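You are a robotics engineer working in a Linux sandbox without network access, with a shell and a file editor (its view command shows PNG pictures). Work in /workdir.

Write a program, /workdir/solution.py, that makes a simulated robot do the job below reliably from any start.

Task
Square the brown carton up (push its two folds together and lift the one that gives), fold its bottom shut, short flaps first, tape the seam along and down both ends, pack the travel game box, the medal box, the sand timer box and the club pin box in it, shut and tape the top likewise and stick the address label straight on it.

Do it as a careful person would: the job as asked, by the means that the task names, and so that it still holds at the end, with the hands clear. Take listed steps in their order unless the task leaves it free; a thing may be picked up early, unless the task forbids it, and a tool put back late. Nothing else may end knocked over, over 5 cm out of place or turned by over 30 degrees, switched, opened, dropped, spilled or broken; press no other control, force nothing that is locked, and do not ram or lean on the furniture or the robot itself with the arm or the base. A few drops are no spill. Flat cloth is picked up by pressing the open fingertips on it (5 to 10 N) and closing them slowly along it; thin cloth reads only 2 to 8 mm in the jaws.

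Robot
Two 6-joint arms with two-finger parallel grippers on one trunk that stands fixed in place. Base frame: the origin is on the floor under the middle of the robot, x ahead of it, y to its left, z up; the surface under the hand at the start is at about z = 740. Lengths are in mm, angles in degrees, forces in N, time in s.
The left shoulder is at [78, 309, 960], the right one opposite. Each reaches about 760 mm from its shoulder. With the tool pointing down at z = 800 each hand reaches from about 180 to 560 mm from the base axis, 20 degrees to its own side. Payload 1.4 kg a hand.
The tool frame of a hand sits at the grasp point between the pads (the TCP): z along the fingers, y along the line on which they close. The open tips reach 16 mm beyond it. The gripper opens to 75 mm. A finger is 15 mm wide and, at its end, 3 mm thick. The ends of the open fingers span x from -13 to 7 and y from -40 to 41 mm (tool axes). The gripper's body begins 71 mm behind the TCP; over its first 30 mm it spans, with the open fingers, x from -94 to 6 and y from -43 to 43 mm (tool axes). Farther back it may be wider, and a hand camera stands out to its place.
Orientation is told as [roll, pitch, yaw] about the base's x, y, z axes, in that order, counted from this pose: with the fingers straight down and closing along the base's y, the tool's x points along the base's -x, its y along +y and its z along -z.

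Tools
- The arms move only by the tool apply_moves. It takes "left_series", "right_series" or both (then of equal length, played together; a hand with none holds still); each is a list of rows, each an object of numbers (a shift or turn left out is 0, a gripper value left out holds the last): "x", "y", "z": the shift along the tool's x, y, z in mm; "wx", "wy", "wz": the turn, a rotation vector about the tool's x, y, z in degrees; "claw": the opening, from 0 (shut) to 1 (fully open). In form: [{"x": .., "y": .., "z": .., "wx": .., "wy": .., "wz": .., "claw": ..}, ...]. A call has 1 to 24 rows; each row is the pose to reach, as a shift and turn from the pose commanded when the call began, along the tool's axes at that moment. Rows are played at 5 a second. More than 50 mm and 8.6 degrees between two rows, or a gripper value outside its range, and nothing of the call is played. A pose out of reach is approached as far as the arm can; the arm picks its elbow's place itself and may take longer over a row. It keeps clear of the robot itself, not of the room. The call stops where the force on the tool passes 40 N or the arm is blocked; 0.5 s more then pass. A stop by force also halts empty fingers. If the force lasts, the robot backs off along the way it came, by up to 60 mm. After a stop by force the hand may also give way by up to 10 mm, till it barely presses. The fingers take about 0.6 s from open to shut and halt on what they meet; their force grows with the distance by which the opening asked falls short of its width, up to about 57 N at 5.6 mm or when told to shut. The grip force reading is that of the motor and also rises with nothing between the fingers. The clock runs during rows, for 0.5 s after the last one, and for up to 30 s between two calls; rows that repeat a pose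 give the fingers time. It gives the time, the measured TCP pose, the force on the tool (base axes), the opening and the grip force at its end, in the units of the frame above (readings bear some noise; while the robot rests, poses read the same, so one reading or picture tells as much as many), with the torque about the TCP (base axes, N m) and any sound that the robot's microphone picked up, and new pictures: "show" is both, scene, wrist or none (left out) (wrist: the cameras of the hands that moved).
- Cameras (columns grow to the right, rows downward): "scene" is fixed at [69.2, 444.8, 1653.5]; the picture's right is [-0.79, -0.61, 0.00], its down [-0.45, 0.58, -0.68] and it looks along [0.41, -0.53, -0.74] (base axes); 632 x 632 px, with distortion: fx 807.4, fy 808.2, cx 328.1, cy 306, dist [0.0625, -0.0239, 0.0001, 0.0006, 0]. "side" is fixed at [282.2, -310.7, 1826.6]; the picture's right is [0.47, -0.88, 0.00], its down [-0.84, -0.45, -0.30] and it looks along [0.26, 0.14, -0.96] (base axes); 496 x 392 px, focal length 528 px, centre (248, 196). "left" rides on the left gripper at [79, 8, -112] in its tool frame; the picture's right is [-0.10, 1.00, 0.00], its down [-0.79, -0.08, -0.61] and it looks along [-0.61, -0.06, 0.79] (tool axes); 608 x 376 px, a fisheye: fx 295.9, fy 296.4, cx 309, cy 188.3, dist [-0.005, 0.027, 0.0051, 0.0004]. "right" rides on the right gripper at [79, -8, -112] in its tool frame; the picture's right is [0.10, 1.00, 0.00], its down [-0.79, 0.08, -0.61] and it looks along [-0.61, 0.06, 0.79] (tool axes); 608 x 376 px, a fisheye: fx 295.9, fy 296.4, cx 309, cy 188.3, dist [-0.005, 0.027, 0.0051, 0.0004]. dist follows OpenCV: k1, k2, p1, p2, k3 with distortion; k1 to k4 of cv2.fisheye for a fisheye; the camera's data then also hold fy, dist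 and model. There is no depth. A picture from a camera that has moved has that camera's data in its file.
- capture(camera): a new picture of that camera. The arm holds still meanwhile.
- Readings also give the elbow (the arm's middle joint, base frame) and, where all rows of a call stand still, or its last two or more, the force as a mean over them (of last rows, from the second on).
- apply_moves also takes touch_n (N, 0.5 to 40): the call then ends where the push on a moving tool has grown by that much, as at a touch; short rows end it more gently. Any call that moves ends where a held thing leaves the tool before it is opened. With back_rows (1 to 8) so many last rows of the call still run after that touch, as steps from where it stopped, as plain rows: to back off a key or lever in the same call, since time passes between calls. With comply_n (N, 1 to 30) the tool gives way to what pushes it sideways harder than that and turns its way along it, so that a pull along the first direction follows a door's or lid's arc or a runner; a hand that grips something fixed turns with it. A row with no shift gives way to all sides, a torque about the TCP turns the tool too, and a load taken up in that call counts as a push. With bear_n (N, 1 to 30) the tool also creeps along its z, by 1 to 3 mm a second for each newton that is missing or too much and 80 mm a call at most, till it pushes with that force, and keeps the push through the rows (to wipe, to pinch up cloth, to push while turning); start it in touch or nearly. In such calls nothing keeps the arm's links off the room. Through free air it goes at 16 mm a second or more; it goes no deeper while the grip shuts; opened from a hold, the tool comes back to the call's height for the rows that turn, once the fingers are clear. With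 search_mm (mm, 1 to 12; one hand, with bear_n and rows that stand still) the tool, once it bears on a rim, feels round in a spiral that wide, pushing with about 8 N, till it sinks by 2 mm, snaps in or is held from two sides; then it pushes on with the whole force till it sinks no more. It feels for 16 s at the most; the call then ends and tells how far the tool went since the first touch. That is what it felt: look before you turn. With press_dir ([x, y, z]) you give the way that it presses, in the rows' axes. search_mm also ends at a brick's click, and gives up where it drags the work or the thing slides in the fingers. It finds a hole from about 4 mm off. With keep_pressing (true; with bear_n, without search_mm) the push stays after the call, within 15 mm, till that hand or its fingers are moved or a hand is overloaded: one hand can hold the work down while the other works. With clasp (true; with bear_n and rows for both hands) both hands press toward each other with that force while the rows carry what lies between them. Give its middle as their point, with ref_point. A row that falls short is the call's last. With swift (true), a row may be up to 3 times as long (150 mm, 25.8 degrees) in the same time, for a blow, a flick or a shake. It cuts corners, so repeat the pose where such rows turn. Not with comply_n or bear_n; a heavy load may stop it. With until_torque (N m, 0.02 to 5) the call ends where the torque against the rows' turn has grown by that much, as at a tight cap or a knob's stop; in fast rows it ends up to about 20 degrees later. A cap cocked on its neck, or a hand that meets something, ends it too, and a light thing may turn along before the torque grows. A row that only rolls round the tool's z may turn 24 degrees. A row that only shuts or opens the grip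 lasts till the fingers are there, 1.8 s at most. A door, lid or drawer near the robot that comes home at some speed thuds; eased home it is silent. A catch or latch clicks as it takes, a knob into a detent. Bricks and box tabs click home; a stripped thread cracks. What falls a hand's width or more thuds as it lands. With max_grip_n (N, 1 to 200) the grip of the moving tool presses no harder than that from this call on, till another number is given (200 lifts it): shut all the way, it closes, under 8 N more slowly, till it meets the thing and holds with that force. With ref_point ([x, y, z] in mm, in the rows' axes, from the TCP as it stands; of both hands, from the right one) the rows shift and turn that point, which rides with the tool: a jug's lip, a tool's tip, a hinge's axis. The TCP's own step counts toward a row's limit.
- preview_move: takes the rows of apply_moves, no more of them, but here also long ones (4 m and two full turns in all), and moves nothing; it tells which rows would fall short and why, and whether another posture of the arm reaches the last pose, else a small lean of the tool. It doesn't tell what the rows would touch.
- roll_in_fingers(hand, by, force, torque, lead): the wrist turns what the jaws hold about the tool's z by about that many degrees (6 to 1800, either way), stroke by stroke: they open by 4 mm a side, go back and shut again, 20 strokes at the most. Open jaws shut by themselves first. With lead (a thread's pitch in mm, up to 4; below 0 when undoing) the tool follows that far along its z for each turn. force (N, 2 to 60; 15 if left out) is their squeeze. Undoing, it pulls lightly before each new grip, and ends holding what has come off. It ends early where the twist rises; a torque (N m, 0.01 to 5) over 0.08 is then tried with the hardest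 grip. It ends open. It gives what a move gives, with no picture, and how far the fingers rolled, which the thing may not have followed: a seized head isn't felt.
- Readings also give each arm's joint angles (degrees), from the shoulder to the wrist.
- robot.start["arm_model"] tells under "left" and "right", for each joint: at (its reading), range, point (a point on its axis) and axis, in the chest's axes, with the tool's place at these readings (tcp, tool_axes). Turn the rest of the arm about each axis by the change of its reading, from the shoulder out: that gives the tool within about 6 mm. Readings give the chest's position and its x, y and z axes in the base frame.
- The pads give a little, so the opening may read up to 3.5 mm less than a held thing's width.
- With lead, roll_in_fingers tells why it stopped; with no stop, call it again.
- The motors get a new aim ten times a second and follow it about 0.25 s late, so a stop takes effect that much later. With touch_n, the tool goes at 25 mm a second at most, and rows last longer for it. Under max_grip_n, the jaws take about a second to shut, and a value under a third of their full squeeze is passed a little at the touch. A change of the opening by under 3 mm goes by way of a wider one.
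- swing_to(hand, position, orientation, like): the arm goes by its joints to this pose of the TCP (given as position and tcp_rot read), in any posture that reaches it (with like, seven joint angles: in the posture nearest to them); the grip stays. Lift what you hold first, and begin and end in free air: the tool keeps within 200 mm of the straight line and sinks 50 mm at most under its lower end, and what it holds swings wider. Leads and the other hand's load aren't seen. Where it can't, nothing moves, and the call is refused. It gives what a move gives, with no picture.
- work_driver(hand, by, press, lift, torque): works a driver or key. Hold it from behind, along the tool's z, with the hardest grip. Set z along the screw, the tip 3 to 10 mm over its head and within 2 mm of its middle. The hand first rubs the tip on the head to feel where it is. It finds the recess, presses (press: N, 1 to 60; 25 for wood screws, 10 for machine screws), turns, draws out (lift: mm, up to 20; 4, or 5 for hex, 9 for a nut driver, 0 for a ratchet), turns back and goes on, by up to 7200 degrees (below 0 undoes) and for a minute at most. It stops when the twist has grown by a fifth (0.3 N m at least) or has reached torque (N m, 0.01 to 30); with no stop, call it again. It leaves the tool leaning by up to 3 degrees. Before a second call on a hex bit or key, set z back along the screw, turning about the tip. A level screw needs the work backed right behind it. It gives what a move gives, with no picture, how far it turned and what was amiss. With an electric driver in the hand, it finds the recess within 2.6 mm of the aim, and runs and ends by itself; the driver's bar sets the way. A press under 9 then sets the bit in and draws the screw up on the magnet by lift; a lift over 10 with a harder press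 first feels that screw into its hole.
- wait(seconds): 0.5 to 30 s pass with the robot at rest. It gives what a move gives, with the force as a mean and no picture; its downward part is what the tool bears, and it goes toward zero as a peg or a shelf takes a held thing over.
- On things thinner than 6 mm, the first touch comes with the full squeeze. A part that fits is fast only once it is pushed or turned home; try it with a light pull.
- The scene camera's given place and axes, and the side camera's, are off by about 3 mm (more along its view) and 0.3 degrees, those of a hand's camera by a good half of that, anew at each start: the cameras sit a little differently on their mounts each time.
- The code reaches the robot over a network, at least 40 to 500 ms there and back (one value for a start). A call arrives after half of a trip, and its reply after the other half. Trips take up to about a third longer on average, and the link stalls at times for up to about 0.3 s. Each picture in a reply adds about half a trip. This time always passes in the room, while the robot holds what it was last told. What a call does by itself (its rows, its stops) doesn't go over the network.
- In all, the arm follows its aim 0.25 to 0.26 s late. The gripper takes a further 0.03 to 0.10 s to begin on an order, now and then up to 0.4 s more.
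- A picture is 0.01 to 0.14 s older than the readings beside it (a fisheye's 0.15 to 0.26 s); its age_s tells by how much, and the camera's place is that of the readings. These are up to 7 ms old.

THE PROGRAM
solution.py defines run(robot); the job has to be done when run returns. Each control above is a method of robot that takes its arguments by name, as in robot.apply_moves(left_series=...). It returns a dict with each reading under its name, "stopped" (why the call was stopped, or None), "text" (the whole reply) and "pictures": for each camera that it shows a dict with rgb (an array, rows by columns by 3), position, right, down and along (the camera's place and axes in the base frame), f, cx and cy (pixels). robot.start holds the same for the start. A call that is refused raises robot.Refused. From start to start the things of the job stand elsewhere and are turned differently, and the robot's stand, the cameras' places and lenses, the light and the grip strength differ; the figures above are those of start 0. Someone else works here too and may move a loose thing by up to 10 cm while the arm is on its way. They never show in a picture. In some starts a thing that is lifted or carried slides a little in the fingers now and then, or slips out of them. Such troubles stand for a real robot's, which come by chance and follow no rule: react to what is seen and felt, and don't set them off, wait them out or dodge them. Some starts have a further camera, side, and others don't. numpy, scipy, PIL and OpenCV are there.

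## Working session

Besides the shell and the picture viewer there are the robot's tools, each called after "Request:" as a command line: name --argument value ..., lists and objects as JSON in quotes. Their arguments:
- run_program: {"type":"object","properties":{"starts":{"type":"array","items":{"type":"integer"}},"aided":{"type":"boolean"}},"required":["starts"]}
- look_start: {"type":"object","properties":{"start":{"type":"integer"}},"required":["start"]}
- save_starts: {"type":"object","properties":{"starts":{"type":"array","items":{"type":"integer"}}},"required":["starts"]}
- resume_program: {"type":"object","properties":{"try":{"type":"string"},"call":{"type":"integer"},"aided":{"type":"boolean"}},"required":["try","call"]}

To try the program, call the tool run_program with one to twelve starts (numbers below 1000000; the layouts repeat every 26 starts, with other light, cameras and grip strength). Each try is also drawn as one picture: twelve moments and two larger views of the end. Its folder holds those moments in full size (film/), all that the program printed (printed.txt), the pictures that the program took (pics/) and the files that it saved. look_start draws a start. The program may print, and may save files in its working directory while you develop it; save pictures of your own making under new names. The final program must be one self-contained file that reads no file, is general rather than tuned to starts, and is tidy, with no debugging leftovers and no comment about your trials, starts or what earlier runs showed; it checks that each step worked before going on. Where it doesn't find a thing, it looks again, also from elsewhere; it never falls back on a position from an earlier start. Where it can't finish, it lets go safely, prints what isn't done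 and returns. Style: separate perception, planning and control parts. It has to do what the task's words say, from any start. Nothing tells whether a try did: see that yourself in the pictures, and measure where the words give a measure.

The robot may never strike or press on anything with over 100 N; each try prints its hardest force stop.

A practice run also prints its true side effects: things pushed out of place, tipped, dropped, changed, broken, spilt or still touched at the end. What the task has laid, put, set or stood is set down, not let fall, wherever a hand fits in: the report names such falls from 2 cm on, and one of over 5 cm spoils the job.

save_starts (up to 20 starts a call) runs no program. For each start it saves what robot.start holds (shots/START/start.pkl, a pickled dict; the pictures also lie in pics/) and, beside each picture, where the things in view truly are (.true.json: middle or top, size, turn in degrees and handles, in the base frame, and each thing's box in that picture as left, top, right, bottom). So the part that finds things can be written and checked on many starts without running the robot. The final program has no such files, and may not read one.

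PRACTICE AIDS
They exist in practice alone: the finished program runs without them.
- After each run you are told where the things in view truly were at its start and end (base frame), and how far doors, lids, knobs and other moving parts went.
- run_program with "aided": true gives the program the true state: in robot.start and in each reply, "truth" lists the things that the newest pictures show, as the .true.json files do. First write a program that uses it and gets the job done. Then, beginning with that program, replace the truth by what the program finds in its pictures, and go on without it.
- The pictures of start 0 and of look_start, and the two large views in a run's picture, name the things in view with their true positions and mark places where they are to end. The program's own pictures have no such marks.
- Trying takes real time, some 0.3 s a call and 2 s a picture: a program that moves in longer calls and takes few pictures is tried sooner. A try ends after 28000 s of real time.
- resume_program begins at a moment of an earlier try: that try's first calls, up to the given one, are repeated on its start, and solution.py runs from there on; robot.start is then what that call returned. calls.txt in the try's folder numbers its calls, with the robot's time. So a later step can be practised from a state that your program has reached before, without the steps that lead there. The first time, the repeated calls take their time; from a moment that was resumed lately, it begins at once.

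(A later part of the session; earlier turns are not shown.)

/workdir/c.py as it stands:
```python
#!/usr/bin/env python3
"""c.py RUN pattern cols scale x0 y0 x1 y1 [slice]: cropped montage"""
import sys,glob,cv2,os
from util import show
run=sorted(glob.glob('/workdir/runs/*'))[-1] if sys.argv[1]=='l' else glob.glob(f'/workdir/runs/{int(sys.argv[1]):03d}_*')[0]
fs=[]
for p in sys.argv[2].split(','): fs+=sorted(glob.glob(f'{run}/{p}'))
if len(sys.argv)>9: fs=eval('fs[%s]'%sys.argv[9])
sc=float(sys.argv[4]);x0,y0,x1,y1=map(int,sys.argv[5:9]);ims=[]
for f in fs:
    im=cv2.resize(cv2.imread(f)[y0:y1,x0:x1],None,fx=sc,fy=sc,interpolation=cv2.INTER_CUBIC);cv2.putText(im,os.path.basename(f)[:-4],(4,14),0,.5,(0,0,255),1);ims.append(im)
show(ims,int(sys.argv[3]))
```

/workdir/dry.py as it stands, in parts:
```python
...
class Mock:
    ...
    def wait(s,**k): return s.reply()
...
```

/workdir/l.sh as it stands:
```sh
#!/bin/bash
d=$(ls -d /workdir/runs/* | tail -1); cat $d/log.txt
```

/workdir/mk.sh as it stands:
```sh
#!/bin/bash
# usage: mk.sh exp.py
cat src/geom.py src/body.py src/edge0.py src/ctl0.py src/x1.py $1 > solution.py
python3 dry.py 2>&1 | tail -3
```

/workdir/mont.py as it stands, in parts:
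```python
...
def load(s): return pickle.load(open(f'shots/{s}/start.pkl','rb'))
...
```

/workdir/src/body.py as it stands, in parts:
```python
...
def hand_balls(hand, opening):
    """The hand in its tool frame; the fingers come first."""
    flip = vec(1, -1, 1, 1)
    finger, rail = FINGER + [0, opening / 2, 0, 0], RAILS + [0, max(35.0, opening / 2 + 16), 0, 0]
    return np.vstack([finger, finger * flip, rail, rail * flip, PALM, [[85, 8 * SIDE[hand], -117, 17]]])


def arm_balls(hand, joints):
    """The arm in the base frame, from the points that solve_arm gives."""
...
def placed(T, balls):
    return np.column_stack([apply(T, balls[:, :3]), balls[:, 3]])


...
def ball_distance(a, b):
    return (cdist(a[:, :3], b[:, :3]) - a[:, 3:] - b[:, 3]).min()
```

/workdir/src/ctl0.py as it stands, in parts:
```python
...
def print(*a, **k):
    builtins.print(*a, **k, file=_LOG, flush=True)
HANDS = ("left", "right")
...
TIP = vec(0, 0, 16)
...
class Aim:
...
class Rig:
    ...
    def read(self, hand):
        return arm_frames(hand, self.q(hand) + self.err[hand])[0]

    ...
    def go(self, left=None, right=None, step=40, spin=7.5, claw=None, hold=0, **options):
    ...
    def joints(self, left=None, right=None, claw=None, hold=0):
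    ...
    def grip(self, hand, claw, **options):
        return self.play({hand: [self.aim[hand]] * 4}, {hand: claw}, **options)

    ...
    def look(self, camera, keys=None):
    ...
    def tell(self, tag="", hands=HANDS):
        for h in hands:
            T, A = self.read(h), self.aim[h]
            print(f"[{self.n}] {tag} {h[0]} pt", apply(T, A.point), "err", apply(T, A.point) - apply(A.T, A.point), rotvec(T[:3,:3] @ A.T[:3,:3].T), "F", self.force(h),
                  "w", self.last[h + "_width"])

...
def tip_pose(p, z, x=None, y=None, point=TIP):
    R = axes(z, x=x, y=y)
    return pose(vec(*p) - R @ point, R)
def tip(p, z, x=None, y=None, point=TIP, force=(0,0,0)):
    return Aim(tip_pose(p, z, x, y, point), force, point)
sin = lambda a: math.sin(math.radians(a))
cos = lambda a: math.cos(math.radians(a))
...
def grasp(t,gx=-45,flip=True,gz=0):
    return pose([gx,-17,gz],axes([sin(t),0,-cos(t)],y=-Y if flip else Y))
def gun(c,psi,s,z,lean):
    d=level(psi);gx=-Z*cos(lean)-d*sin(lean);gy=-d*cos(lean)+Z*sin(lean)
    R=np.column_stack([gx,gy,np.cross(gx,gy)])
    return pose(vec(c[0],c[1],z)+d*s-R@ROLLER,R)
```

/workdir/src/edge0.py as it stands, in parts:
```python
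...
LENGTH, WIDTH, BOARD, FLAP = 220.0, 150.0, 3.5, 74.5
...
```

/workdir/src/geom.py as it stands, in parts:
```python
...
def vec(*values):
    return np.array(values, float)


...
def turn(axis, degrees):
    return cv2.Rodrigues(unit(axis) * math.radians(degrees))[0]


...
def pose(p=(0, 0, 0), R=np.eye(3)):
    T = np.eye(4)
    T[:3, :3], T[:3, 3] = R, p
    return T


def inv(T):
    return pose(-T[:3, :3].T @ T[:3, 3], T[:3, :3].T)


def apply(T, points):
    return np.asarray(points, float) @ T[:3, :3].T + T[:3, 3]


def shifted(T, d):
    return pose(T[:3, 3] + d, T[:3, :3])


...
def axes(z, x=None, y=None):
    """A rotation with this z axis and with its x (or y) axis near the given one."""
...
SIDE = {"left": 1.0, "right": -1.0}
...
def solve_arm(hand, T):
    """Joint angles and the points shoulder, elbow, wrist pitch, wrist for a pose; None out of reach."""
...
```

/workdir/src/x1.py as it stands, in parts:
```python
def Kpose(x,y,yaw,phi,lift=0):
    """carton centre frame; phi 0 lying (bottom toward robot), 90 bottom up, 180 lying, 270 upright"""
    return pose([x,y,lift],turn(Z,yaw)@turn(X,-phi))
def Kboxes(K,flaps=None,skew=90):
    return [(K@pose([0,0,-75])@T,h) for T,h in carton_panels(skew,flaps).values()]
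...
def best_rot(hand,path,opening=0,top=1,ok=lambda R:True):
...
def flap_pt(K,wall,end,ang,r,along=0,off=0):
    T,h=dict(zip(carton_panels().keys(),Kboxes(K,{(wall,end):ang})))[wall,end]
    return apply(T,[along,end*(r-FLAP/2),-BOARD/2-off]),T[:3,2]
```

Request:
resume_program --try "023_start19" --call 82 --aided true

```text
start 19: the program ran to its end; ended at 186 s after 21 calls; force stops 0; side effects: none; picture: runs/025_start19/film.png
truly, at the start (base frame, mm): brown carton middle [385.0, -185.0, 742.0], turned -90.0 degrees; travel game box middle [277.0, 9.0, 757.0], turned -129.0 degrees; brown carton inside top [340.0, -185.0, 818.0], turned -90.0 degrees; medal box middle [562.0, -93.0, 753.0], turned -63.0 degrees; sand timer box middle [274.0, 145.0, 757.0], turned 165.0 degrees; club pin box middle [452.0, 147.0, 752.0], turned -104.0 degrees; address label middle [526.0, 70.0, 815.0], turned -90.0 degrees; brown carton left bottom flap middle [300.0, -150.0, 748.0], turned to 0.0 degrees (shut 90.0, open 0.0); brown carton front bottom flap middle [296.0, -185.0, 742.0], turned to 0.0 degrees (shut 90.0, open 0.0); brown carton left wall middle [385.0, -150.0, 748.0], turned to 2.0 degrees (shut 90.0, open 0.0); label feeder middle [561.0, 70.0, 777.0], turned -90.0 degrees; brown carton left top flap middle [470.0, -150.0, 748.0], turned to 0.0 degrees (shut 90.0, open 0.0); brown carton back bottom flap middle [296.0, -335.0, 751.0], turned to 0.0 degrees (shut 90.0, open 0.0); brown carton front top flap middle [474.0, -185.0, 742.0], turned to 0.0 degrees (shut 90.0, open 0.0); brown carton back wall middle [385.0, -335.0, 751.0], turned to 178.0 degrees (shut 90.0, open 0.0); brown carton right bottom flap middle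 [300.0, -370.0, 744.0], turned to -0.0 degrees (shut 90.0, open 0.0)
truly, at the end (base frame, mm): brown carton middle [331.0, -88.0, 866.0], turned -123.0 degrees; travel game box middle [277.0, 9.0, 757.0], turned -129.0 degrees; brown carton inside top [396.0, -130.0, 911.0], turned -123.0 degrees; medal box middle [569.0, -99.0, 753.0], turned -56.0 degrees; sand timer box middle [274.0, 145.0, 757.0], turned 165.0 degrees; club pin box middle [452.0, 147.0, 752.0], turned -104.0 degrees; address label middle [526.0, 70.0, 815.0], turned -90.0 degrees; brown carton front bottom flap middle [332.0, -89.0, 955.0], turned to 1.5 degrees (shut 90.0, open 0.0); brown carton back bottom flap middle [457.0, -175.0, 955.0], turned to 1.3 degrees (shut 90.0, open 0.0); brown carton left bottom flap middle [435.0, -67.0, 927.0], turned to 68.2 degrees (shut 90.0, open 0.0); brown carton right bottom flap middle [354.0, -196.0, 926.0], turned to 70.6 degrees (shut 90.0, open 0.0); brown carton back wall middle [458.0, -176.0, 866.0], turned to 91.8 degrees (shut 90.0, open 0.0); brown carton right wall middle [333.0, -226.0, 866.0], turned to 88.2 degrees (shut 90.0, open 0.0); brown carton left wall middle [456.0, -38.0, 866.0], turned to 88.2 degrees (shut 90.0, open 0.0); brown carton front top flap middle [331.0, -88.0, 778.0], turned to 0.3 degrees (shut 90.0, open 0.0); brown carton back top flap middle [454.0, -173.0, 778.0], turned to 6.3 degrees (shut 90.0, open 0.0)
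truly, parts that move: brown carton left bottom flap turns from 90 (shut) to 0 (open) degrees: 0 at the start, 0 to 70.5 on the way, 68.2 at the end; brown carton front bottom flap turns from 90 (shut) to 0 (open) degrees: 0 at the start, 0 to 8.1 on the way, 1.5 at the end; brown carton left wall turns from 90 (shut) to 0 (open) degrees: 2 at the start, 2 to 90.2 on the way, 88.2 at the end; brown carton left top flap turns from 90 (shut) to 0 (open) degrees: 0 at the start, 0 to 0 on the way, 0 at the end; brown carton back bottom flap turns from 90 (shut) to 0 (open) degrees: 0 at the start, 0 to 7.9 on the way, 1.3 at the end; brown carton front top flap turns from 90 (shut) to 0 (open) degrees: 0 at the start, -7.5 to 0.3 on the way, 0.3 at the end; brown carton back wall turns from 90 (shut) to 0 (open) degrees: 178 at the start, 89.8 to 178 on the way, 91.8 at the end; brown carton right bottom flap turns from 90 (shut) to 0 (open) degrees: -0 at the start, -0 to 72.8 on the way, 70.6 at the end
```

```bash
cd /workdir; ./l.sh; ./c.py l 'pics/*side.png' 5 1 170 40 440 330
```

```text
  [84] T: c@[311, -150, 866] yaw -90 tilt 90 z[816, 917]; back bottom=0.0; front bottom=0.0; left bottom=68.4; right bottom=70.9
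[87] pre l pt [ 293.8 -116.7  969.7] err [-0.7 -0.7 -4.8] [0.6 0.2 0.3] F [-0.4  0.4  1.3] w 0.0
[87] pre r pt [ 482.2 -187.1  971.9] err [ 0.7 -1.1 -2.6] [0.3 0.7 0.2] F [ 0.2 -0.4  0.7] w 0.0
  [88] T: c@[311, -150, 866] yaw -90 tilt 90 z[816, 917]; back bottom=0.0; front bottom=0.0; left bottom=68.4; right bottom=70.9
[89] top 20 l pt [ 317.6 -115.8  971.2] err [-12.    0.2  -1. ] [ 0.6  1.4 -0.9] F [ 4.9 -2.  -1.8] w 0.0
[89] top 20 r pt [ 455.  -187.2  972.6] err [ 8.5 -1.2  0.4] [ 0.5 -1.3 -0.1] F [-4.2  0.9 -0.9] w 0.0
  [90] T: c@[320, -107, 866] yaw -110 tilt 90 z[816, 917]; back bottom=7.7; front bottom=7.0; left bottom=68.6; right bottom=70.9
[91] top 45 l pt [ 323.1 -115.   969.6] err [-28.5   1.    9.6] [ 0.5  3.1 -3. ] F [ 7.4 -3.9 -7.2] w 0.0
[91] top 45 r pt [ 459.1 -190.9  973.2] err [34.7 -4.9 13.2] [ 0.  -7.3 -1.5] F [-5.9  1.9 -4.1] w 0.0
  [92] T: c@[325, -107, 866] yaw -111 tilt 90 z[816, 917]; back bottom=7.3; front bottom=7.8; left bottom=68.8; right bottom=70.9
[93] top 70 l pt [ 331.5 -118.9  967.6] err [-34.8  -2.9  28. ] [-1.3  3.3 -3.9] F [  8.8  -5.8 -13. ] w 0.0
[93] top 70 r pt [ 470.2 -194.1  973.6] err [60.5 -8.1 34. ] [ -0.2 -14.3  -3.1] F [-6.1  3.1 -8.5] w 0.0
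  [94] T: c@[333, -110, 866] yaw -111 tilt 90 z[815, 917]; back bottom=7.4; front bottom=8.0; left bottom=69.1; right bottom=70.9
[95] top 95 l pt [ 336.9 -121.9  935.4] err [-34.1  -5.9  20.5] [-0.9  3.7 -3.9] F [  6.7  -4.1 -11.5] w 0.0
[95] top 95 r pt [ 488.1 -200.3  970.2] err [ 83.2 -14.3  55.3] [ -0.6 -20.3  -4.6] F [ -4.8   4.4 -12. ] w 0.0
  [96] T: c@[347, -115, 866] yaw -111 tilt 91 z[816, 917]; back bottom=7.9; front bottom=7.8; left bottom=69.6; right bottom=70.8
[97] top 115 l pt [ 340.2 -123.8  926.1] err [-26.9  -7.8  30.9] [-1.7  1.6 -3.8] F [  5.6  -4.9 -13.8] w 0.0
[97] top 115 r pt [ 494.5 -201.   967.8] err [ 85.5 -15.   72.6] [ -0.5 -22.   -4.8] F [  0.6   5.9 -17.3] w 0.0
  [98] T: c@[350, -115, 867] yaw -111 tilt 92 z[817, 918]; back bottom=7.6; front bottom=8.1; left bottom=69.8; right bottom=70.8
[99] back l pt [ 314.3 -108.4  966.7] err [ -7.3   7.6 -11.8] [ 2.8  2.  -0.4] F [ 0.7 -0.6  1.9] w 0.0
[99] back r pt [ 459.5 -193.7  977.7] err [ 5.2 -7.7 -0.8] [-1.3 -1.  -1.2] F [-0.9  1.3  0.2] w 0.0
  [100] T: c@[329, -97, 873] yaw -119 tilt 90 z[816, 929]; back bottom=3.7; front bottom=3.7; left bottom=68.4; right bottom=70.7
  [102] T: c@[331, -88, 866] yaw -123 tilt 90 z[816, 917]; back bottom=1.3; front bottom=1.5; left bottom=68.2; right bottom=70.6
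  [103] T: c@[331, -88, 866] yaw -123 tilt 90 z[816, 917]; back bottom=1.3; front bottom=1.5; left bottom=68.2; right bottom=70.6
```

View /workdir/view/a.jpg

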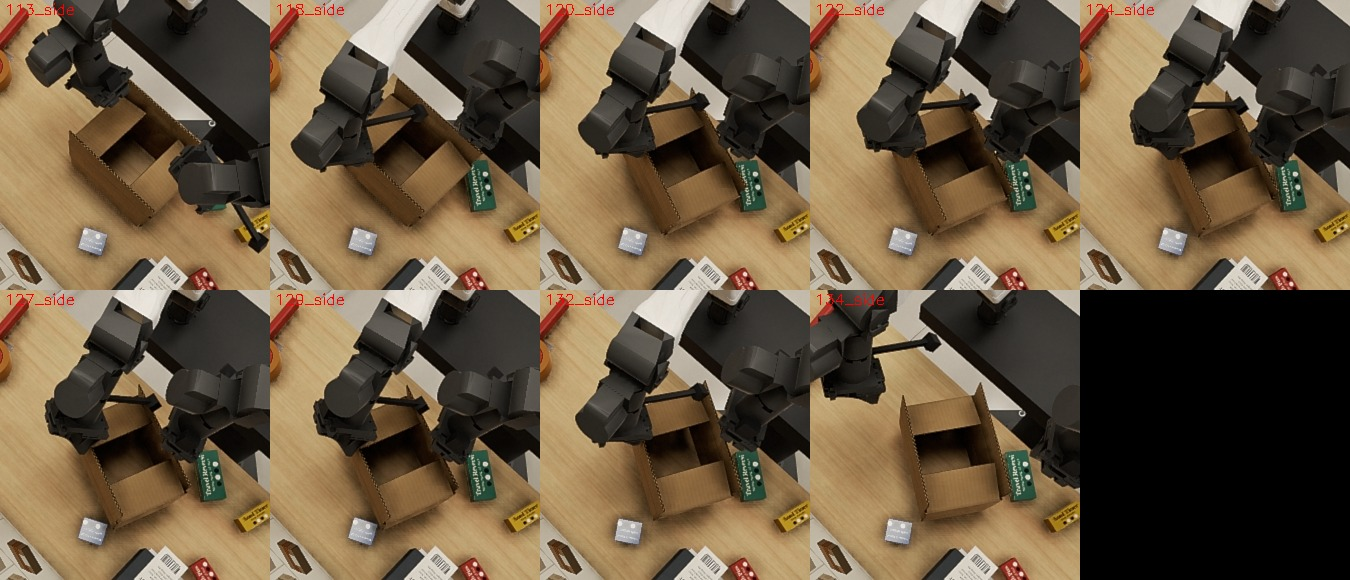

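```bash
cd /workdir
cat > exp/e15.py <<'E'
def run(robot):
    g = Rig(robot, state=(23,82))
    KEY=["bottom flap"]
    K=Kpose(388,-151,-90,90,866)
    O={"left":([0.06,-0.3,-0.94],[-0.97,0.21,-0.14]),"right":([0.1,0.0,-0.98],[-1,0,0])}
    def F(h,a,r=58,off=0,f=3):
        p,n=flap_pt(K,h,-1,a,r,off=off)
        return tip(p-33*X,O[h][0],x=O[h][1],point=vec(-1,0,17),force=n*f)
    g.go(**{h:shifted(g.aim[h].T,[0,SIDE[h]*40,30]) for h in HANDS})
    g.joints(**{h:shifted(F(h,60,off=20).T,SIDE[h]*20*Y) for h in HANDS})
    g.go(**{h:F(h,70,f=0) for h in HANDS})
    for top,t in (({"left":120,"right":120},30),({"left":140,"right":160},0.5),({"left":140,"right":160},30)):
        g.go(**{h:[F(h,a) for a in range(70,top[h]+1,5)] for h in HANDS},step=10,hold=1); g.tell(f"top {top}"); g.look("side",KEY)
        g.wait(t); g.look("side",KEY)
        g.go(**{h:[F(h,a,f=0) for a in range(top[h],59,-10)] for h in HANDS},step=10,hold=1); g.look("side",KEY)
    g.wait(30); g.look("side",KEY)
E
./mk.sh exp/e15.py
```

```text
dry ok
```

Request:
resume_program --try "023_start19" --call 82 --aided true

```text
start 19: the program ran to its end; ended at 288 s after 23 calls; force stops 0; side effects: none; picture: runs/026_start19/film.png
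truly, at the start (base frame, mm): brown carton middle [385.0, -185.0, 742.0], turned -90.0 degrees; travel game box middle [277.0, 9.0, 757.0], turned -129.0 degrees; brown carton inside top [340.0, -185.0, 818.0], turned -90.0 degrees; medal box middle [562.0, -93.0, 753.0], turned -63.0 degrees; sand timer box middle [274.0, 145.0, 757.0], turned 165.0 degrees; club pin box middle [452.0, 147.0, 752.0], turned -104.0 degrees; address label middle [526.0, 70.0, 815.0], turned -90.0 degrees; brown carton left bottom flap middle [300.0, -150.0, 748.0], turned to 0.0 degrees (shut 90.0, open 0.0); brown carton front bottom flap middle [296.0, -185.0, 742.0], turned to 0.0 degrees (shut 90.0, open 0.0); brown carton left wall middle [385.0, -150.0, 748.0], turned to 2.0 degrees (shut 90.0, open 0.0); label feeder middle [561.0, 70.0, 777.0], turned -90.0 degrees; brown carton left top flap middle [470.0, -150.0, 748.0], turned to 0.0 degrees (shut 90.0, open 0.0); brown carton back bottom flap middle [296.0, -335.0, 751.0], turned to 0.0 degrees (shut 90.0, open 0.0); brown carton front top flap middle [474.0, -185.0, 742.0], turned to 0.0 degrees (shut 90.0, open 0.0); brown carton back wall middle [385.0, -335.0, 751.0], turned to 178.0 degrees (shut 90.0, open 0.0); brown carton right bottom flap middle [300.0, -370.0, 744.0], turned to -0.0 degrees (shut 90.0, open 0.0)
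truly, at the end (base frame, mm): brown carton middle [310.0, -150.0, 866.0], turned -90.0 degrees; travel game box middle [277.0, 9.0, 757.0], turned -129.0 degrees; brown carton inside top [387.0, -150.0, 911.0], turned -90.0 degrees; medal box middle [562.0, -93.0, 753.0], turned -63.0 degrees; sand timer box middle [274.0, 145.0, 757.0], turned 165.0 degrees; club pin box middle [452.0, 147.0, 752.0], turned -104.0 degrees; address label middle [526.0, 70.0, 815.0], turned -90.0 degrees; brown carton left bottom flap middle [385.0, -79.0, 915.0], turned to 87.7 degrees (shut 90.0, open 0.0); brown carton right bottom flap middle [388.0, -227.0, 909.0], turned to 96.1 degrees (shut 90.0, open 0.0); brown carton front bottom flap middle [310.0, -150.0, 955.0], turned to 0.0 degrees (shut 90.0, open 0.0); brown carton left wall middle [386.0, -41.0, 866.0], turned to 87.5 degrees (shut 90.0, open 0.0); brown carton right wall middle [387.0, -265.0, 866.0], turned to 87.5 degrees (shut 90.0, open 0.0); brown carton back bottom flap middle [463.0, -156.0, 955.0], turned to 0.0 degrees (shut 90.0, open 0.0); brown carton back wall middle [464.0, -156.0, 866.0], turned to 92.5 degrees (shut 90.0, open 0.0); brown carton left top flap middle [386.0, -41.0, 782.0], turned to -0.0 degrees (shut 90.0, open 0.0); brown carton right top flap middle [387.0, -265.0, 782.0], turned to -0.0 degrees (shut 90.0, open 0.0)
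truly, parts that move: brown carton left bottom flap turns from 90 (shut) to 0 (open) degrees: 0 at the start, 0 to 144.5 on the way, 87.7 at the end; brown carton front bottom flap turns from 90 (shut) to 0 (open) degrees: 0 at the start, 0 to 0 on the way, 0 at the end; brown carton left wall turns from 90 (shut) to 0 (open) degrees: 2 at the start, 2 to 88.4 on the way, 87.5 at the end; brown carton left top flap turns from 90 (shut) to 0 (open) degrees: 0 at the start, 0 to 0 on the way, -0 at the end; brown carton back bottom flap turns from 90 (shut) to 0 (open) degrees: 0 at the start, 0 to 0 on the way, 0 at the end; brown carton front top flap turns from 90 (shut) to 0 (open) degrees: 0 at the start, 0 to 1.6 on the way, 1.3 at the end; brown carton back wall turns from 90 (shut) to 0 (open) degrees: 178 at the start, 91.6 to 178 on the way, 92.5 at the end; brown carton right bottom flap turns from 90 (shut) to 0 (open) degrees: -0 at the start, -0 to 157.7 on the way, 96.1 at the end
```

```bash
cd /workdir; ./l.sh | sed 's/c@.*917\];//'
```

```text
[86] top {'left': 120, 'right': 120} l pt [353.9 -87.8 881.1] err [-1.1  5.2 -5.9] [1.7 0.4 0.3] F [ 0.   0.9 -1.3] w 0.0
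[86] top {'left': 120, 'right': 120} r pt [ 354.3 -211.3  887.3] err [-0.7 -2.2  0.3] [-0.7 -0.1  0.1] F [-0.  -0.9 -2.8] w 0.0
  [87] T:  back bottom=0.0; front bottom=0.0; left bottom=124.1; right bottom=116.9
  [89] T:  back bottom=0.0; front bottom=0.0; left bottom=124.1; right bottom=117.6
  [91] T:  back bottom=0.0; front bottom=0.0; left bottom=73.8; right bottom=70.9
[92] top {'left': 140, 'right': 160} l pt [352.3 -75.4 865.2] err [-2.7  5.6 -5.6] [1.7 0.5 0.4] F [ 0.   1.7 -0.7] w 0.0
[92] top {'left': 140, 'right': 160} r pt [ 355.7 -239.2  861.1] err [ 0.7 -1.3  1.4] [-0.5  0.  -0.2] F [ 0.1 -2.3 -2.1] w 0.0
  [93] T:  front bottom=0.0; left bottom=142.7; right bottom=155.7
  [95] T:  front bottom=0.0; left bottom=142.7; right bottom=155.8
  [97] T:  back bottom=0.0; front bottom=0.0; left bottom=83.9; right bottom=89.6
[98] top {'left': 140, 'right': 160} l pt [351.4 -74.8 864.4] err [-3.6  6.2 -6.4] [1.9 0.7 0.2] F [ 0.2  1.7 -0.6] w 0.0
[98] top {'left': 140, 'right': 160} r pt [ 353.6 -240.9  860.9] err [-1.4 -3.   1.2] [-1.   0.3 -0.2] F [ 0.3 -2.  -2. ] w 0.0
  [99] T:  front bottom=0.0; left bottom=144.3; right bottom=156.8
  [101] T:  front bottom=0.0; left bottom=144.5; right bottom=157.7
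  [103] T:  back bottom=0.0; front bottom=0.0; left bottom=87.7; right bottom=96.1
  [105] T:  back bottom=0.0; front bottom=0.0; left bottom=87.7; right bottom=96.1
```

```bash
cd /workdir
cat > t13.py <<'E'
from util import *
exec(open('src/x1.py').read())
K=Kpose(387,-153,-90,90,866)
res={};paths={}
for hand,w in (("left","front"),("right","back")):
    path=[(flap_pt(K,w,-1,a,58)[0]+SIDE[hand]*dy*Y,[b for i,b in enumerate(Kboxes(K,{("front",-1):a,("back",-1):a,("left",-1):90,("right",-1):90})) if i%3!=2]) for a,dy in ((0,0),(30,0),(50,0),(90,12))]
    paths[hand]=path
    res[hand]=best_rot(hand,path,top=80)
out=[]
for sl,Rl in res['left']:
  for sr,Rr in res['right']:
    d=99
    for k in (2,3):
        B={}
        for h,R in (('left',Rl),('right',Rr)):
            T=pose(paths[h][k][0]-R@TIP,R);B[h]=np.vstack([placed(T,hand_balls(h,0)),arm_balls(h,solve_arm(h,T)[1])])
        d=min(d,ball_distance(B['left'],B['right']))
    out.append((min(sl,sr,d*0.7),sl,sr,d,Rl,Rr))
out.sort(key=lambda o:-o[0])
for o in out[:4]: print(np.round(o[:4],1),[(R[:,2].round(2).tolist(),R[:,0].round(2).tolist()) for R in o[4:]])
# holding
for t in (20,30,40,50,60):
  for sg in (1,-1):
    T=tip_pose([387,-80,921],[0,-sin(t),-cos(t)],y=sg*X); print(t,sg,T[:3,0].round(1),solve_arm('left',T) and solve_arm('left',T)[0])
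H=grasp(30,-55,gz=-3)
for s,z,lean in [(-126,860,-30),(-126,860,0),(-126,930,0),(0,933,0),(0,933,20),(113,933,20),(126,920,30),(126,865,30),(126,865,45),(126,865,60)]:
    T=gun((387,-153),90,s,z,lean)@H; print(s,z,lean,T[:3,3],solve_arm('right',T) and solve_arm('right',T)[0])
E
python3 t13.py
```

```text
[14.6 15.7 19.  20.9] [([0.59, -0.49, -0.64], [0.67, 0.74, 0.04]), ([0.26, 0.22, -0.94], [-0.44, -0.84, -0.32])]
[14.6 22.6 14.6 26.9] [([0.49, -0.41, -0.77], [0.68, 0.73, 0.04]), ([0.12, 0.12, -0.98], [-0.02, 0.99, 0.12])]
[14.6 17.9 14.6 24.2] [([0.72, -0.26, -0.64], [0.31, 0.95, -0.04]), ([0.12, 0.12, -0.98], [-0.02, 0.99, 0.12])]
[14.6 17.5 14.6 32.1] [([0.59, -0.49, -0.64], [0.58, 0.81, -0.09]), ([0.12, 0.12, -0.98], [-0.02, 0.99, 0.12])]
20 1 [ 0.   0.9 -0.3] [ 47.7  48.6  45.1  71.3  76.7 -40.6]
20 -1 [ 0.  -0.9  0.3] [ 40.2  32.3  79.1  55.3  74.9 132. ]
30 1 [ 0.   0.9 -0.5] [ 45.   37.9  65.6  54.3  69.3 -40.9]
30 -1 [ 0.  -0.9  0.5] [ 37.5  28.1  90.9  41.6  66.6 131.5]
40 1 [ 0.   0.8 -0.6] [ 42.2  30.8  80.6  39.2  61.6 -40.2]
40 -1 [ 0.  -0.8  0.6] [ 35.   25.8 100.9  27.5  58.2 132.4]
50 1 [ 0.   0.6 -0.8] [ 39.4  25.9  93.2  23.8  53.7 -38. ]
50 -1 [ 0.  -0.6  0.8] [ 33.   25.6 109.5  11.9  50.  135.3]
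60 1 [ 0.   0.5 -0.9] [ 36.7  23.1 104.3   6.6  46.1 -33.8]
60 -1 [ 0.  -0.5  0.9] [ 31.5  27.7 116.8  -6.7  42.4 140.8]
-126 860 -30 [ 390.  -405.6 1013.2] [-38.6 -12.6 128.2  14.1  42.6   2.2]
-126 860 0 [ 390. -312. 1056.] [ -3.3 -28.7 127.3  21.5  87.1  -1.7]
-126 930 0 [ 390. -312. 1126.] [ -3.3 -25.3 109.2  36.1  87.1  -1.7]
0 933 0 [ 390. -186. 1129.] [ 28.7 -18.5 103.6  38.2 114.6  15.3]
0 933 20 [ 390.  -117.  1128.5] [ 47.2  -1.7  89.1  48.1 138.7  14.5]
113 933 20 [ 390.    -4.  1128.5] [ 58.4  23.5  56.4  66.8 145.8  28.7]
126 920 30 [ 390.    42.4 1106.2] None
126 865 30 [ 390.    42.4 1051.2] [ 62.7  37.2  54.1  66.7 152.2  31.8]
126 865 45 [ 390.    88.3 1026.9] None
126 865 60 [390.  126.2 991.6] None
```

```bash
cd /workdir; cat > exp/e16.py <<'E'
def run(robot):
    g = Rig(robot, state=(26,105))
    KEY=["bottom flap"]
    K=Kpose(387,-153,-90,90,866)
    O={"left":([0.49,-0.41,-0.77],[0.68,0.73,0.04]),"right":([0.12,0.12,-0.98],[-0.02,0.99,0.12])}
    def F(h,a,r=58,off=0,f=4):
        p,n=flap_pt(K,"front" if h=="left" else "back",-1,a,r,off=off)
        return tip(p+SIDE[h]*max(0,a-50)*0.3*Y,O[h][0],x=O[h][1],point=vec(-1,0,17),force=n*f)
    g.go(**{h:shifted(g.aim[h].T,[0,SIDE[h]*60,30]) for h in HANDS})
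    g.joints(left=tip_pose([290,-10,1010],O["left"][0],x=O["left"][1]),right=tip_pose([450,-290,1005],O["right"][0],x=[-1,0,0]))
    g.joints(**{h:shifted(F(h,0,off=25).T,[0,SIDE[h]*10,30]) for h in HANDS})
    g.go(**{h:F(h,0,off=15,f=0) for h in HANDS},hold=1); g.tell("pre"); g.look("side",KEY)
    a0=0
    for top in (20,45,70,90):
        g.go(**{h:[F(h,a) for a in range(a0,top+1,5)] for h in HANDS},step=10,hold=1); g.tell(f"top {top}"); g.look("side",KEY)
        a0=top
    g.go(**{h:[F(h,a,f=0) for a in range(top,39,-10)]+[F(h,40,off=20,f=0)] for h in HANDS},step=10,hold=1); g.tell(f"back"); g.look("side",KEY)
    g.go(right=shifted(g.aim["right"].T,[0,-150,0]),left=shifted(g.aim["left"].T,[0,60,10]))
    Hd=lambda z,f=0: tip([387,-80,z],[0,-sin(45),-cos(45)],y=X,force=(0,0,-f),point=vec(0,0,17))
    g.joints(left=Hd(985).T,claw={"left":1}); g.look("side",KEY)
    g.go(left=[Hd(950,2),Hd(922,8)],step=8,hold=1); g.tell("hold",["left"]); g.look("side",KEY)
    g.go(left=Hd(922,14),step=8,hold=1); g.tell("hold",["left"]); g.look("side",KEY)
    G=pose([414,-586,769],turn(Z,10))
    H=grasp(30,-55,gz=-3)
    g.joints(right=shifted(G@H,200*Z),claw={"right":0.7})
    g.go(right=shifted(G@H,50*Z))
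    g.go(right=G@H,step=15,hold=2)
    g.grip("right",0); g.tell("shut",["right"])
    g.load["right"]=(4.2,apply(inv(H),[20,0,0]))
    g.go(right=shifted(G@H,200*Z),step=25)
    g.joints(right=gun((387,-153),90,-170,880,0)@H,hold=3); g.tell("use",["right"])
    g.look("side",KEY+["gun"]); g.look("scene",["gun"]); g.look("left"); g.look("right")
E
./mk.sh exp/e16.py
```

```text
    if np.any(q < JOINT_RANGE[:,0]+.5) or np.any(q > JOINT_RANGE[:,1]-.5) or q[2] < 16: raise RuntimeError(f"limit {hand} {T[:3,3]} {rot_to_rpy(T)} {q}")
                                                                                        ^^^^^^^^^^^^^^^^^^^^^^^^^^^^^^^^^^^^^^^^^^^^^^^^^^^^^^^^^^^^^^^^^
RuntimeError: limit right [ 448.1 -291.9 1020.8] [ 7.  -6.9 -0.8] [-2.2 33.2 51.4 88.3 82.3  3.4]
```

```bash
cd /workdir; python3 - <<'E'
s=open('/workdir/exp/e16.py').read()
s=s.replace('tip_pose([450,-290,1005],O["right"][0],x=[-1,0,0])','tip_pose([470,-295,1000],[.35,.1,-.93],x=[-1,0,0])')
s=s.replace('''    g.joints(**{h:shifted(F(h,0,off=25).T,[0,SIDE[h]*10,30]) for h in HANDS})
''','''    g.joints(left=shifted(F("left",0,off=25).T,[0,10,20]),right=tip_pose([500,-200,985],[.3,.15,-.93],x=[0,1,0]))
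''').replace('"right":([0.12,0.12,-0.98]','"right":([0.2,0.12,-0.98]')
open('/workdir/exp/e16.py','w').write(s)
E
./mk.sh exp/e16.py
```

```text
dry ok
```

Request:
resume_program --try "026_start19" --call 105 --aided true

```text
start 19: the program ran to its end; ended at 346 s after 33 calls; force stops 0; side effects: prize carton left bottom is still touched; prize gun is still touched; prize carton front bottom is still touched; picture: runs/027_start19/film.png
truly, at the start (base frame, mm): brown carton middle [385.0, -185.0, 742.0], turned -90.0 degrees; travel game box middle [277.0, 9.0, 757.0], turned -129.0 degrees; brown carton inside top [340.0, -185.0, 818.0], turned -90.0 degrees; medal box middle [562.0, -93.0, 753.0], turned -63.0 degrees; sand timer box middle [274.0, 145.0, 757.0], turned 165.0 degrees; club pin box middle [452.0, 147.0, 752.0], turned -104.0 degrees; address label middle [526.0, 70.0, 815.0], turned -90.0 degrees; brown carton left bottom flap middle [300.0, -150.0, 748.0], turned to 0.0 degrees (shut 90.0, open 0.0); brown carton front bottom flap middle [296.0, -185.0, 742.0], turned to 0.0 degrees (shut 90.0, open 0.0); brown carton left wall middle [385.0, -150.0, 748.0], turned to 2.0 degrees (shut 90.0, open 0.0); label feeder middle [561.0, 70.0, 777.0], turned -90.0 degrees; brown carton left top flap middle [470.0, -150.0, 748.0], turned to 0.0 degrees (shut 90.0, open 0.0); brown carton back bottom flap middle [296.0, -335.0, 751.0], turned to 0.0 degrees (shut 90.0, open 0.0); brown carton front top flap middle [474.0, -185.0, 742.0], turned to 0.0 degrees (shut 90.0, open 0.0); brown carton back wall middle [385.0, -335.0, 751.0], turned to 178.0 degrees (shut 90.0, open 0.0); brown carton right bottom flap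 middle [300.0, -370.0, 744.0], turned to -0.0 degrees (shut 90.0, open 0.0)
truly, at the end (base frame, mm): brown carton middle [372.0, -142.0, 866.0], turned -95.0 degrees; travel game box middle [277.0, 9.0, 757.0], turned -129.0 degrees; brown carton inside top [448.0, -149.0, 911.0], turned -95.0 degrees; medal box middle [567.0, -94.0, 753.0], turned -65.0 degrees; sand timer box middle [274.0, 145.0, 757.0], turned 165.0 degrees; club pin box middle [452.0, 147.0, 752.0], turned -104.0 degrees; address label middle [526.0, 70.0, 815.0], turned -90.0 degrees; brown carton left bottom flap middle [455.0, -70.0, 893.0], turned to 121.5 degrees (shut 90.0, open 0.0); red tape gun middle [389.0, -374.0, 1017.0], turned 147.0 degrees; brown carton front bottom flap middle [372.0, -142.0, 955.0], turned to 0.2 degrees (shut 90.0, open 0.0); brown carton left wall middle [458.0, -38.0, 866.0], turned to 89.5 degrees (shut 90.0, open 0.0); brown carton left top flap middle [458.0, -38.0, 781.0], turned to -0.0 degrees (shut 90.0, open 0.0); brown carton back bottom flap middle [501.0, -154.0, 947.0], turned to 38.4 degrees (shut 90.0, open 0.0); brown carton front top flap middle [371.0, -142.0, 778.0], turned to -0.6 degrees (shut 90.0, open 0.0); brown carton right bottom flap middle [442.0, -223.0, 909.0], turned to 95.8 degrees (shut 90.0, open 0.0); brown carton back wall middle [525.0, -156.0, 867.0], turned to 90.5 degrees (shut 90.0, open 0.0)
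truly, parts that move: brown carton left bottom flap turns from 90 (shut) to 0 (open) degrees: 0 at the start, 0 to 144.5 on the way, 121.5 at the end; brown carton front bottom flap turns from 90 (shut) to 0 (open) degrees: 0 at the start, -0.2 to 13 on the way, 0.2 at the end; brown carton left wall turns from 90 (shut) to 0 (open) degrees: 2 at the start, 2 to 89.5 on the way, 89.5 at the end; brown carton left top flap turns from 90 (shut) to 0 (open) degrees: 0 at the start, 0 to 0 on the way, -0 at the end; brown carton back bottom flap turns from 90 (shut) to 0 (open) degrees: 0 at the start, 0 to 73.3 on the way, 38.4 at the end; brown carton front top flap turns from 90 (shut) to 0 (open) degrees: 0 at the start, -7.9 to 1.6 on the way, -0.6 at the end; brown carton back wall turns from 90 (shut) to 0 (open) degrees: 178 at the start, 90.5 to 178 on the way, 90.5 at the end; brown carton right bottom flap turns from 90 (shut) to 0 (open) degrees: -0 at the start, -0 to 157.7 on the way, 95.8 at the end
```

```bash
cd /workdir; ./l.sh | sed 's/tilt 90 z.816, 917\]//'; ./c.py l 'pics/*side.png' 5 1 170 40 440 330
```

```text
[109] pre l pt [ 291.8 -151.9  975.5] err [-1.7  1.1  1. ] [ 0.  -0.   0.1] F [ 0.6 -0.6 -0.6] w 0.0
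[109] pre r pt [ 480.4 -154.4  975.6] err [-0.1 -1.4  1.1] [ 0.1 -0.1  0. ] F [ 0.2  0.1 -0.5] w 0.0
  [110] T: c@[310, -150, 866] yaw -90 ; back bottom=0.0; front bottom=0.0; left bottom=87.7; right bottom=96.1
[111] top 20 l pt [ 316.9 -155.1  969.5] err [-11.6  -2.1  -2.7] [ 0.3  1.4 -1. ] F [ 6.3 -1.  -2.2] w 0.0
[111] top 20 r pt [ 449.7 -155.5  967.8] err [ 4.3 -2.5 -4.4] [-0.4 -0.  -0.1] F [-4.6 -0.2  0.4] w 0.0
  [112] T: c@[311, -146, 866] yaw -92 ; back bottom=16.6; front bottom=13.0; left bottom=87.7; right bottom=96.0
[113] top 45 l pt [ 319.  -157.2  944.1] err [-31.6  -4.2 -15.9] [ 1.7  5.2 -3.4] F [ 8.7 -1.3 -3.3] w 0.0
[113] top 45 r pt [ 446.5 -156.8  963. ] err [23.  -3.8  3. ] [-0.3 -4.  -1.4] F [-6.2 -0.  -1.3] w 0.0
  [114] T: c@[320, -145, 866] yaw -93 ; back bottom=27.3; front bottom=10.9; left bottom=87.7; right bottom=96.0
[115] top 70 l pt [ 326.1 -151.9  917.8] err [-39.2  -4.9 -21.8] [ 2.5  6.9 -4.1] F [ 8.6 -1.5 -4. ] w 0.0
[115] top 70 r pt [ 443.3 -159.3  952.9] err [34.6 -0.3 13.2] [ 0.3 -7.5 -1.8] F [-6.  -0.1 -3.4] w 0.0
  [116] T: c@[332, -145, 866] yaw -94 ; back bottom=47.3; front bottom=1.5; left bottom=87.7; right bottom=96.0
[117] top 90 l pt [ 338.2 -153.5  915.5] err [-31.8 -12.5  -4.5] [-0.   4.2 -3.7] F [ 7.3 -1.8 -6.8] w 0.0
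[117] top 90 r pt [ 437.3 -163.2  934.5] err [33.3  1.8 14.5] [ 0.6 -7.2 -1.7] F [-4.1 -0.1 -3.9] w 0.0
  [118] T: c@[345, -146, 866] yaw -95 tilt 90 z[815, 916]; back bottom=73.3; front bottom=1.5; left bottom=88.1; right bottom=96.0
[119] back l pt [ 331.8 -153.1  969.5] err [ 0.5 -0.1 -6.5] [ 0.5  0.3 -0.2] F [-1.2  1.   1.5] w 0.0
[119] back r pt [ 441.8 -153.8  976.1] err [-0.9 -0.8  0. ] [-0.3 -0.2 -0.1] F [-0.1  0.3 -0.1] w 0.0
  [120] T: c@[368, -147, 866] yaw -97 ; back bottom=38.4; front bottom=-0.2; left bottom=88.1; right bottom=95.9
  [123] T: c@[368, -147, 866] yaw -97 ; back bottom=38.4; front bottom=-0.2; left bottom=88.1; right bottom=95.9
[124] hold l pt [379.3 -70.6 905.5] err [ -7.7   9.4 -16.5] [3.3 1.9 0.3] F [-0.  -0.4 -5.2] w 74.9
  [125] T: c@[369, -142, 870] yaw -97 tilt 90 z[816, 925]; back bottom=38.4; front bottom=0.2; left bottom=114.3; right bottom=95.8
[126] hold l pt [377.9 -68.7 903.2] err [ -9.1  11.3 -18.8] [3.8 2.2 0.4] F [ -0.2  -0.3 -11. ] w 74.9
  [127] T: c@[369, -142, 871] yaw -97 tilt 90 z[816, 926]; back bottom=38.4; front bottom=0.1; left bottom=115.0; right bottom=95.8
[131] shut r pt [ 371.7 -617.   757.3] err [ 1.  -6.1  5.1] [-1.  -0.3 -0.4] F [ 1.3  0.5 -1.4] w 21.8
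[134] use r pt [ 405.3 -356.9 1068.7] err [ 1.5 -0.9  0.7] [ 0.3  0.  -0.2] F [-0.5 -0.3  0.3] w 21.8
  [135] T: c@[372, -142, 866] yaw -95 ; back bottom=38.4; front bottom=0.2; left bottom=121.5; right bottom=95.8; red tape gun@[389, -374, 1017] yaw 147 tilt 90 z[863, 1171]
  [136] T: c@[372, -142, 866] yaw -95 ; red tape gun@[389, -374, 1017] yaw 147 tilt 90 z[863, 1171]
```

View /workdir/view/a.jpg

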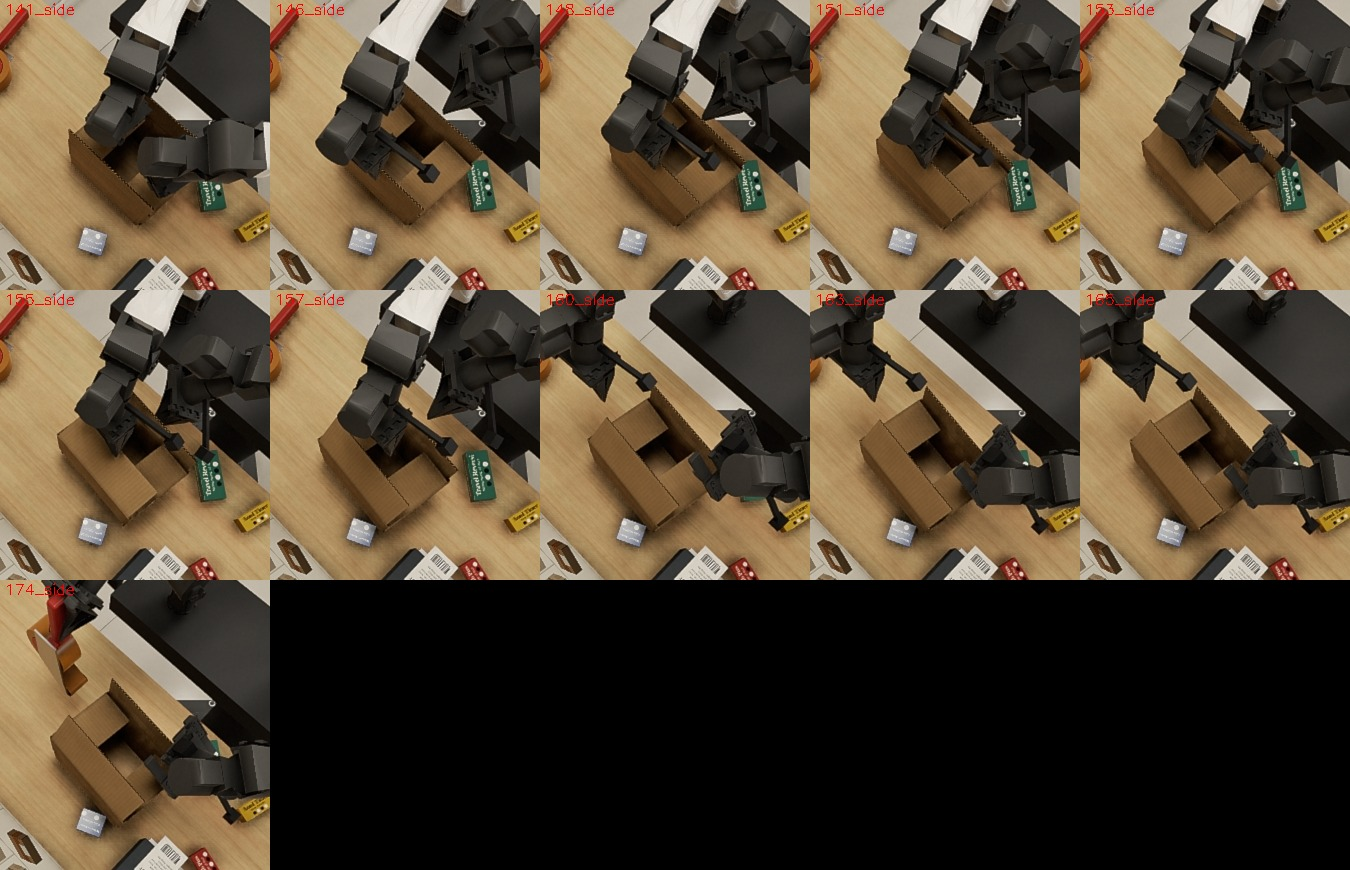

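```bash
cd /workdir
cat >> src/x1.py <<'E'
def cam_fold(K,wall,end,a,R,c,t,V,H,along=0,off=0):
    e,n=flap_pt(K,wall,end,a,FLAP,along)
    P=e-R@c
    d=max(0,(R@(t-c))@n)
    n0=flap_pt(K,wall,end,0,FLAP)[1]
    return Aim(pose(P-n*d+off*(Z-n0),R),-Z*V+n0*H*max(0,1-a/28),t if d>0 else c)
E
cat > exp/e17.py <<'E'
def run(robot):
    g = Rig(robot, state=(26,105))
    KEY=["bottom flap","top flap"]
    K=Kpose(387,-153,-90,90,866)
    g.go(**{h:shifted(g.aim[h].T,[0,SIDE[h]*60,30]) for h in HANDS})
    N=lambda a,V=8.5,H=4,off=0: cam_fold(K,"front",-1,a,axes([-0.15,0,-1],x=-X),vec(-31,0,-12),vec(-7,0,17),V,H,off=off)
    B=lambda a,V=8.5,H=4,off=0: cam_fold(K,"back",-1,a,axes([sin(42),0,-cos(42)],y=X),vec(-10,-11,-10),vec(-2,-3,17),V,H,off=off)
    print(B(0).T)
    g.joints(left=shifted(g.aim["left"].T,[-20,120,0]),right=shifted(N(0,off=15).T,[0,-140,20]))
    for F in (N,B):
        if F is B: g.joints(right=shifted(B(0,off=15).T,[-40,0,30]))
        g.go(right=F(0,0,0,15),hold=1); g.look("side",KEY)
        g.go(right=[F(0,0,0),F(0,8.5,1)],step=6,hold=1); g.tell("on",["right"]); g.look("side",KEY)
        a0=0
        for top in (20,45,90):
            g.go(right=[F(a) for a in range(a0,top+1,5)],step=10,hold=1); g.tell(f"top {top}",["right"]); g.look("side",KEY)
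            a0=top
        g.go(right=[F(a,0,0) for a in range(top,39,-10)]+[shifted(F(40,0,0).T,40*Z)],step=10); g.look("side",KEY)
E
./mk.sh exp/e17.py; python3 -c "
from util import *
print(axes([sin(42),0,-cos(42)],y=X).round(2).tolist())"
```

```text
    if np.any(q < JOINT_RANGE[:,0]+.5) or np.any(q > JOINT_RANGE[:,1]-.5) or q[2] < 16: raise RuntimeError(f"limit {hand} {T[:3,3]} {rot_to_rpy(T)} {q}")
                                                                                        ^^^^^^^^^^^^^^^^^^^^^^^^^^^^^^^^^^^^^^^^^^^^^^^^^^^^^^^^^^^^^^^^^
RuntimeError: limit right [ 261.1 -293.  1018.7] [0.  8.5 0. ] [ 1.   1.9 95.9 90.3 89.2  5.8]
[[-0.0, 0.74, 0.67], [1.0, 0.0, 0.0], [0.0, 0.67, -0.74]]
```

```bash
cd /workdir; python3 - <<'E'
s=open('/workdir/exp/e17.py').read()
s=s.replace('axes([-0.15,0,-1],x=-X)','axes([-0.05,0,-1],x=-X)').replace('[0,-140,20]','[0,-150,0]').replace('F(0,0,0,15)','F(0,0,0,10)').replace("N(0,off=15)","N(0,off=10)")
s=s.replace("[shifted(F(40,0,0).T,40*Z)]","[shifted(F(40,0,0).T,20*Z)]")
open('/workdir/exp/e17.py','w').write(s)
E
./mk.sh exp/e17.py
```

```text
dry ok
```

Request:
resume_program --try "026_start19" --call 105 --aided true

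```text
start 19: the program ran to its end; ended at 330 s after 27 calls; force stops 0; side effects: prize carton back bottom is still touched; picture: runs/028_start19/film.png
truly, at the start (base frame, mm): brown carton middle [385.0, -185.0, 742.0], turned -90.0 degrees; travel game box middle [277.0, 9.0, 757.0], turned -129.0 degrees; brown carton inside top [340.0, -185.0, 818.0], turned -90.0 degrees; medal box middle [562.0, -93.0, 753.0], turned -63.0 degrees; sand timer box middle [274.0, 145.0, 757.0], turned 165.0 degrees; club pin box middle [452.0, 147.0, 752.0], turned -104.0 degrees; address label middle [526.0, 70.0, 815.0], turned -90.0 degrees; brown carton left bottom flap middle [300.0, -150.0, 748.0], turned to 0.0 degrees (shut 90.0, open 0.0); brown carton front bottom flap middle [296.0, -185.0, 742.0], turned to 0.0 degrees (shut 90.0, open 0.0); brown carton left wall middle [385.0, -150.0, 748.0], turned to 2.0 degrees (shut 90.0, open 0.0); label feeder middle [561.0, 70.0, 777.0], turned -90.0 degrees; brown carton left top flap middle [470.0, -150.0, 748.0], turned to 0.0 degrees (shut 90.0, open 0.0); brown carton back bottom flap middle [296.0, -335.0, 751.0], turned to 0.0 degrees (shut 90.0, open 0.0); brown carton front top flap middle [474.0, -185.0, 742.0], turned to 0.0 degrees (shut 90.0, open 0.0); brown carton back wall middle [385.0, -335.0, 751.0], turned to 178.0 degrees (shut 90.0, open 0.0); brown carton right bottom flap middle [300.0, -370.0, 744.0], turned to -0.0 degrees (shut 90.0, open 0.0)
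truly, at the end (base frame, mm): brown carton middle [291.0, -122.0, 866.0], turned -113.0 degrees; travel game box middle [277.0, 9.0, 757.0], turned -129.0 degrees; brown carton inside top [361.0, -153.0, 911.0], turned -113.0 degrees; medal box middle [567.0, -94.0, 753.0], turned -65.0 degrees; sand timer box middle [274.0, 145.0, 757.0], turned 165.0 degrees; club pin box middle [452.0, 147.0, 752.0], turned -104.0 degrees; address label middle [526.0, 70.0, 815.0], turned -90.0 degrees; brown carton back bottom flap middle [432.0, -184.0, 955.0], turned to -0.0 degrees (shut 90.0, open 0.0); brown carton left bottom flap middle [390.0, -85.0, 918.0], turned to 82.5 degrees (shut 90.0, open 0.0); brown carton back wall middle [432.0, -184.0, 866.0], turned to 90.3 degrees (shut 90.0, open 0.0); brown carton front bottom flap middle [303.0, -127.0, 953.0], turned to 20.0 degrees (shut 90.0, open 0.0); brown carton right bottom flap middle [332.0, -221.0, 910.0], turned to 95.3 degrees (shut 90.0, open 0.0); brown carton left wall middle [406.0, -50.0, 866.0], turned to 89.7 degrees (shut 90.0, open 0.0); brown carton right wall middle [317.0, -256.0, 866.0], turned to 89.7 degrees (shut 90.0, open 0.0); brown carton back top flap middle [431.0, -183.0, 778.0], turned to 1.0 degrees (shut 90.0, open 0.0); brown carton left top flap middle [406.0, -50.0, 782.0], turned to -0.0 degrees (shut 90.0, open 0.0)
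truly, parts that move: brown carton left bottom flap turns from 90 (shut) to 0 (open) degrees: 0 at the start, 0 to 88.6 on the way, 82.5 at the end; brown carton front bottom flap turns from 90 (shut) to 0 (open) degrees: 0 at the start, 0 to 45.1 on the way, 20 at the end; brown carton left wall turns from 90 (shut) to 0 (open) degrees: 2 at the start, 2 to 89.7 on the way, 89.7 at the end; brown carton left top flap turns from 90 (shut) to 0 (open) degrees: 0 at the start, 0 to 0 on the way, -0 at the end; brown carton back bottom flap turns from 90 (shut) to 0 (open) degrees: 0 at the start, 0 to 0 on the way, -0 at the end; brown carton front top flap turns from 90 (shut) to 0 (open) degrees: 0 at the start, -3.6 to 1.2 on the way, 1.2 at the end; brown carton back wall turns from 90 (shut) to 0 (open) degrees: 178 at the start, 90.3 to 178 on the way, 90.3 at the end; brown carton right bottom flap turns from 90 (shut) to 0 (open) degrees: -0 at the start, -0 to 96.1 on the way, 95.3 at the end
```

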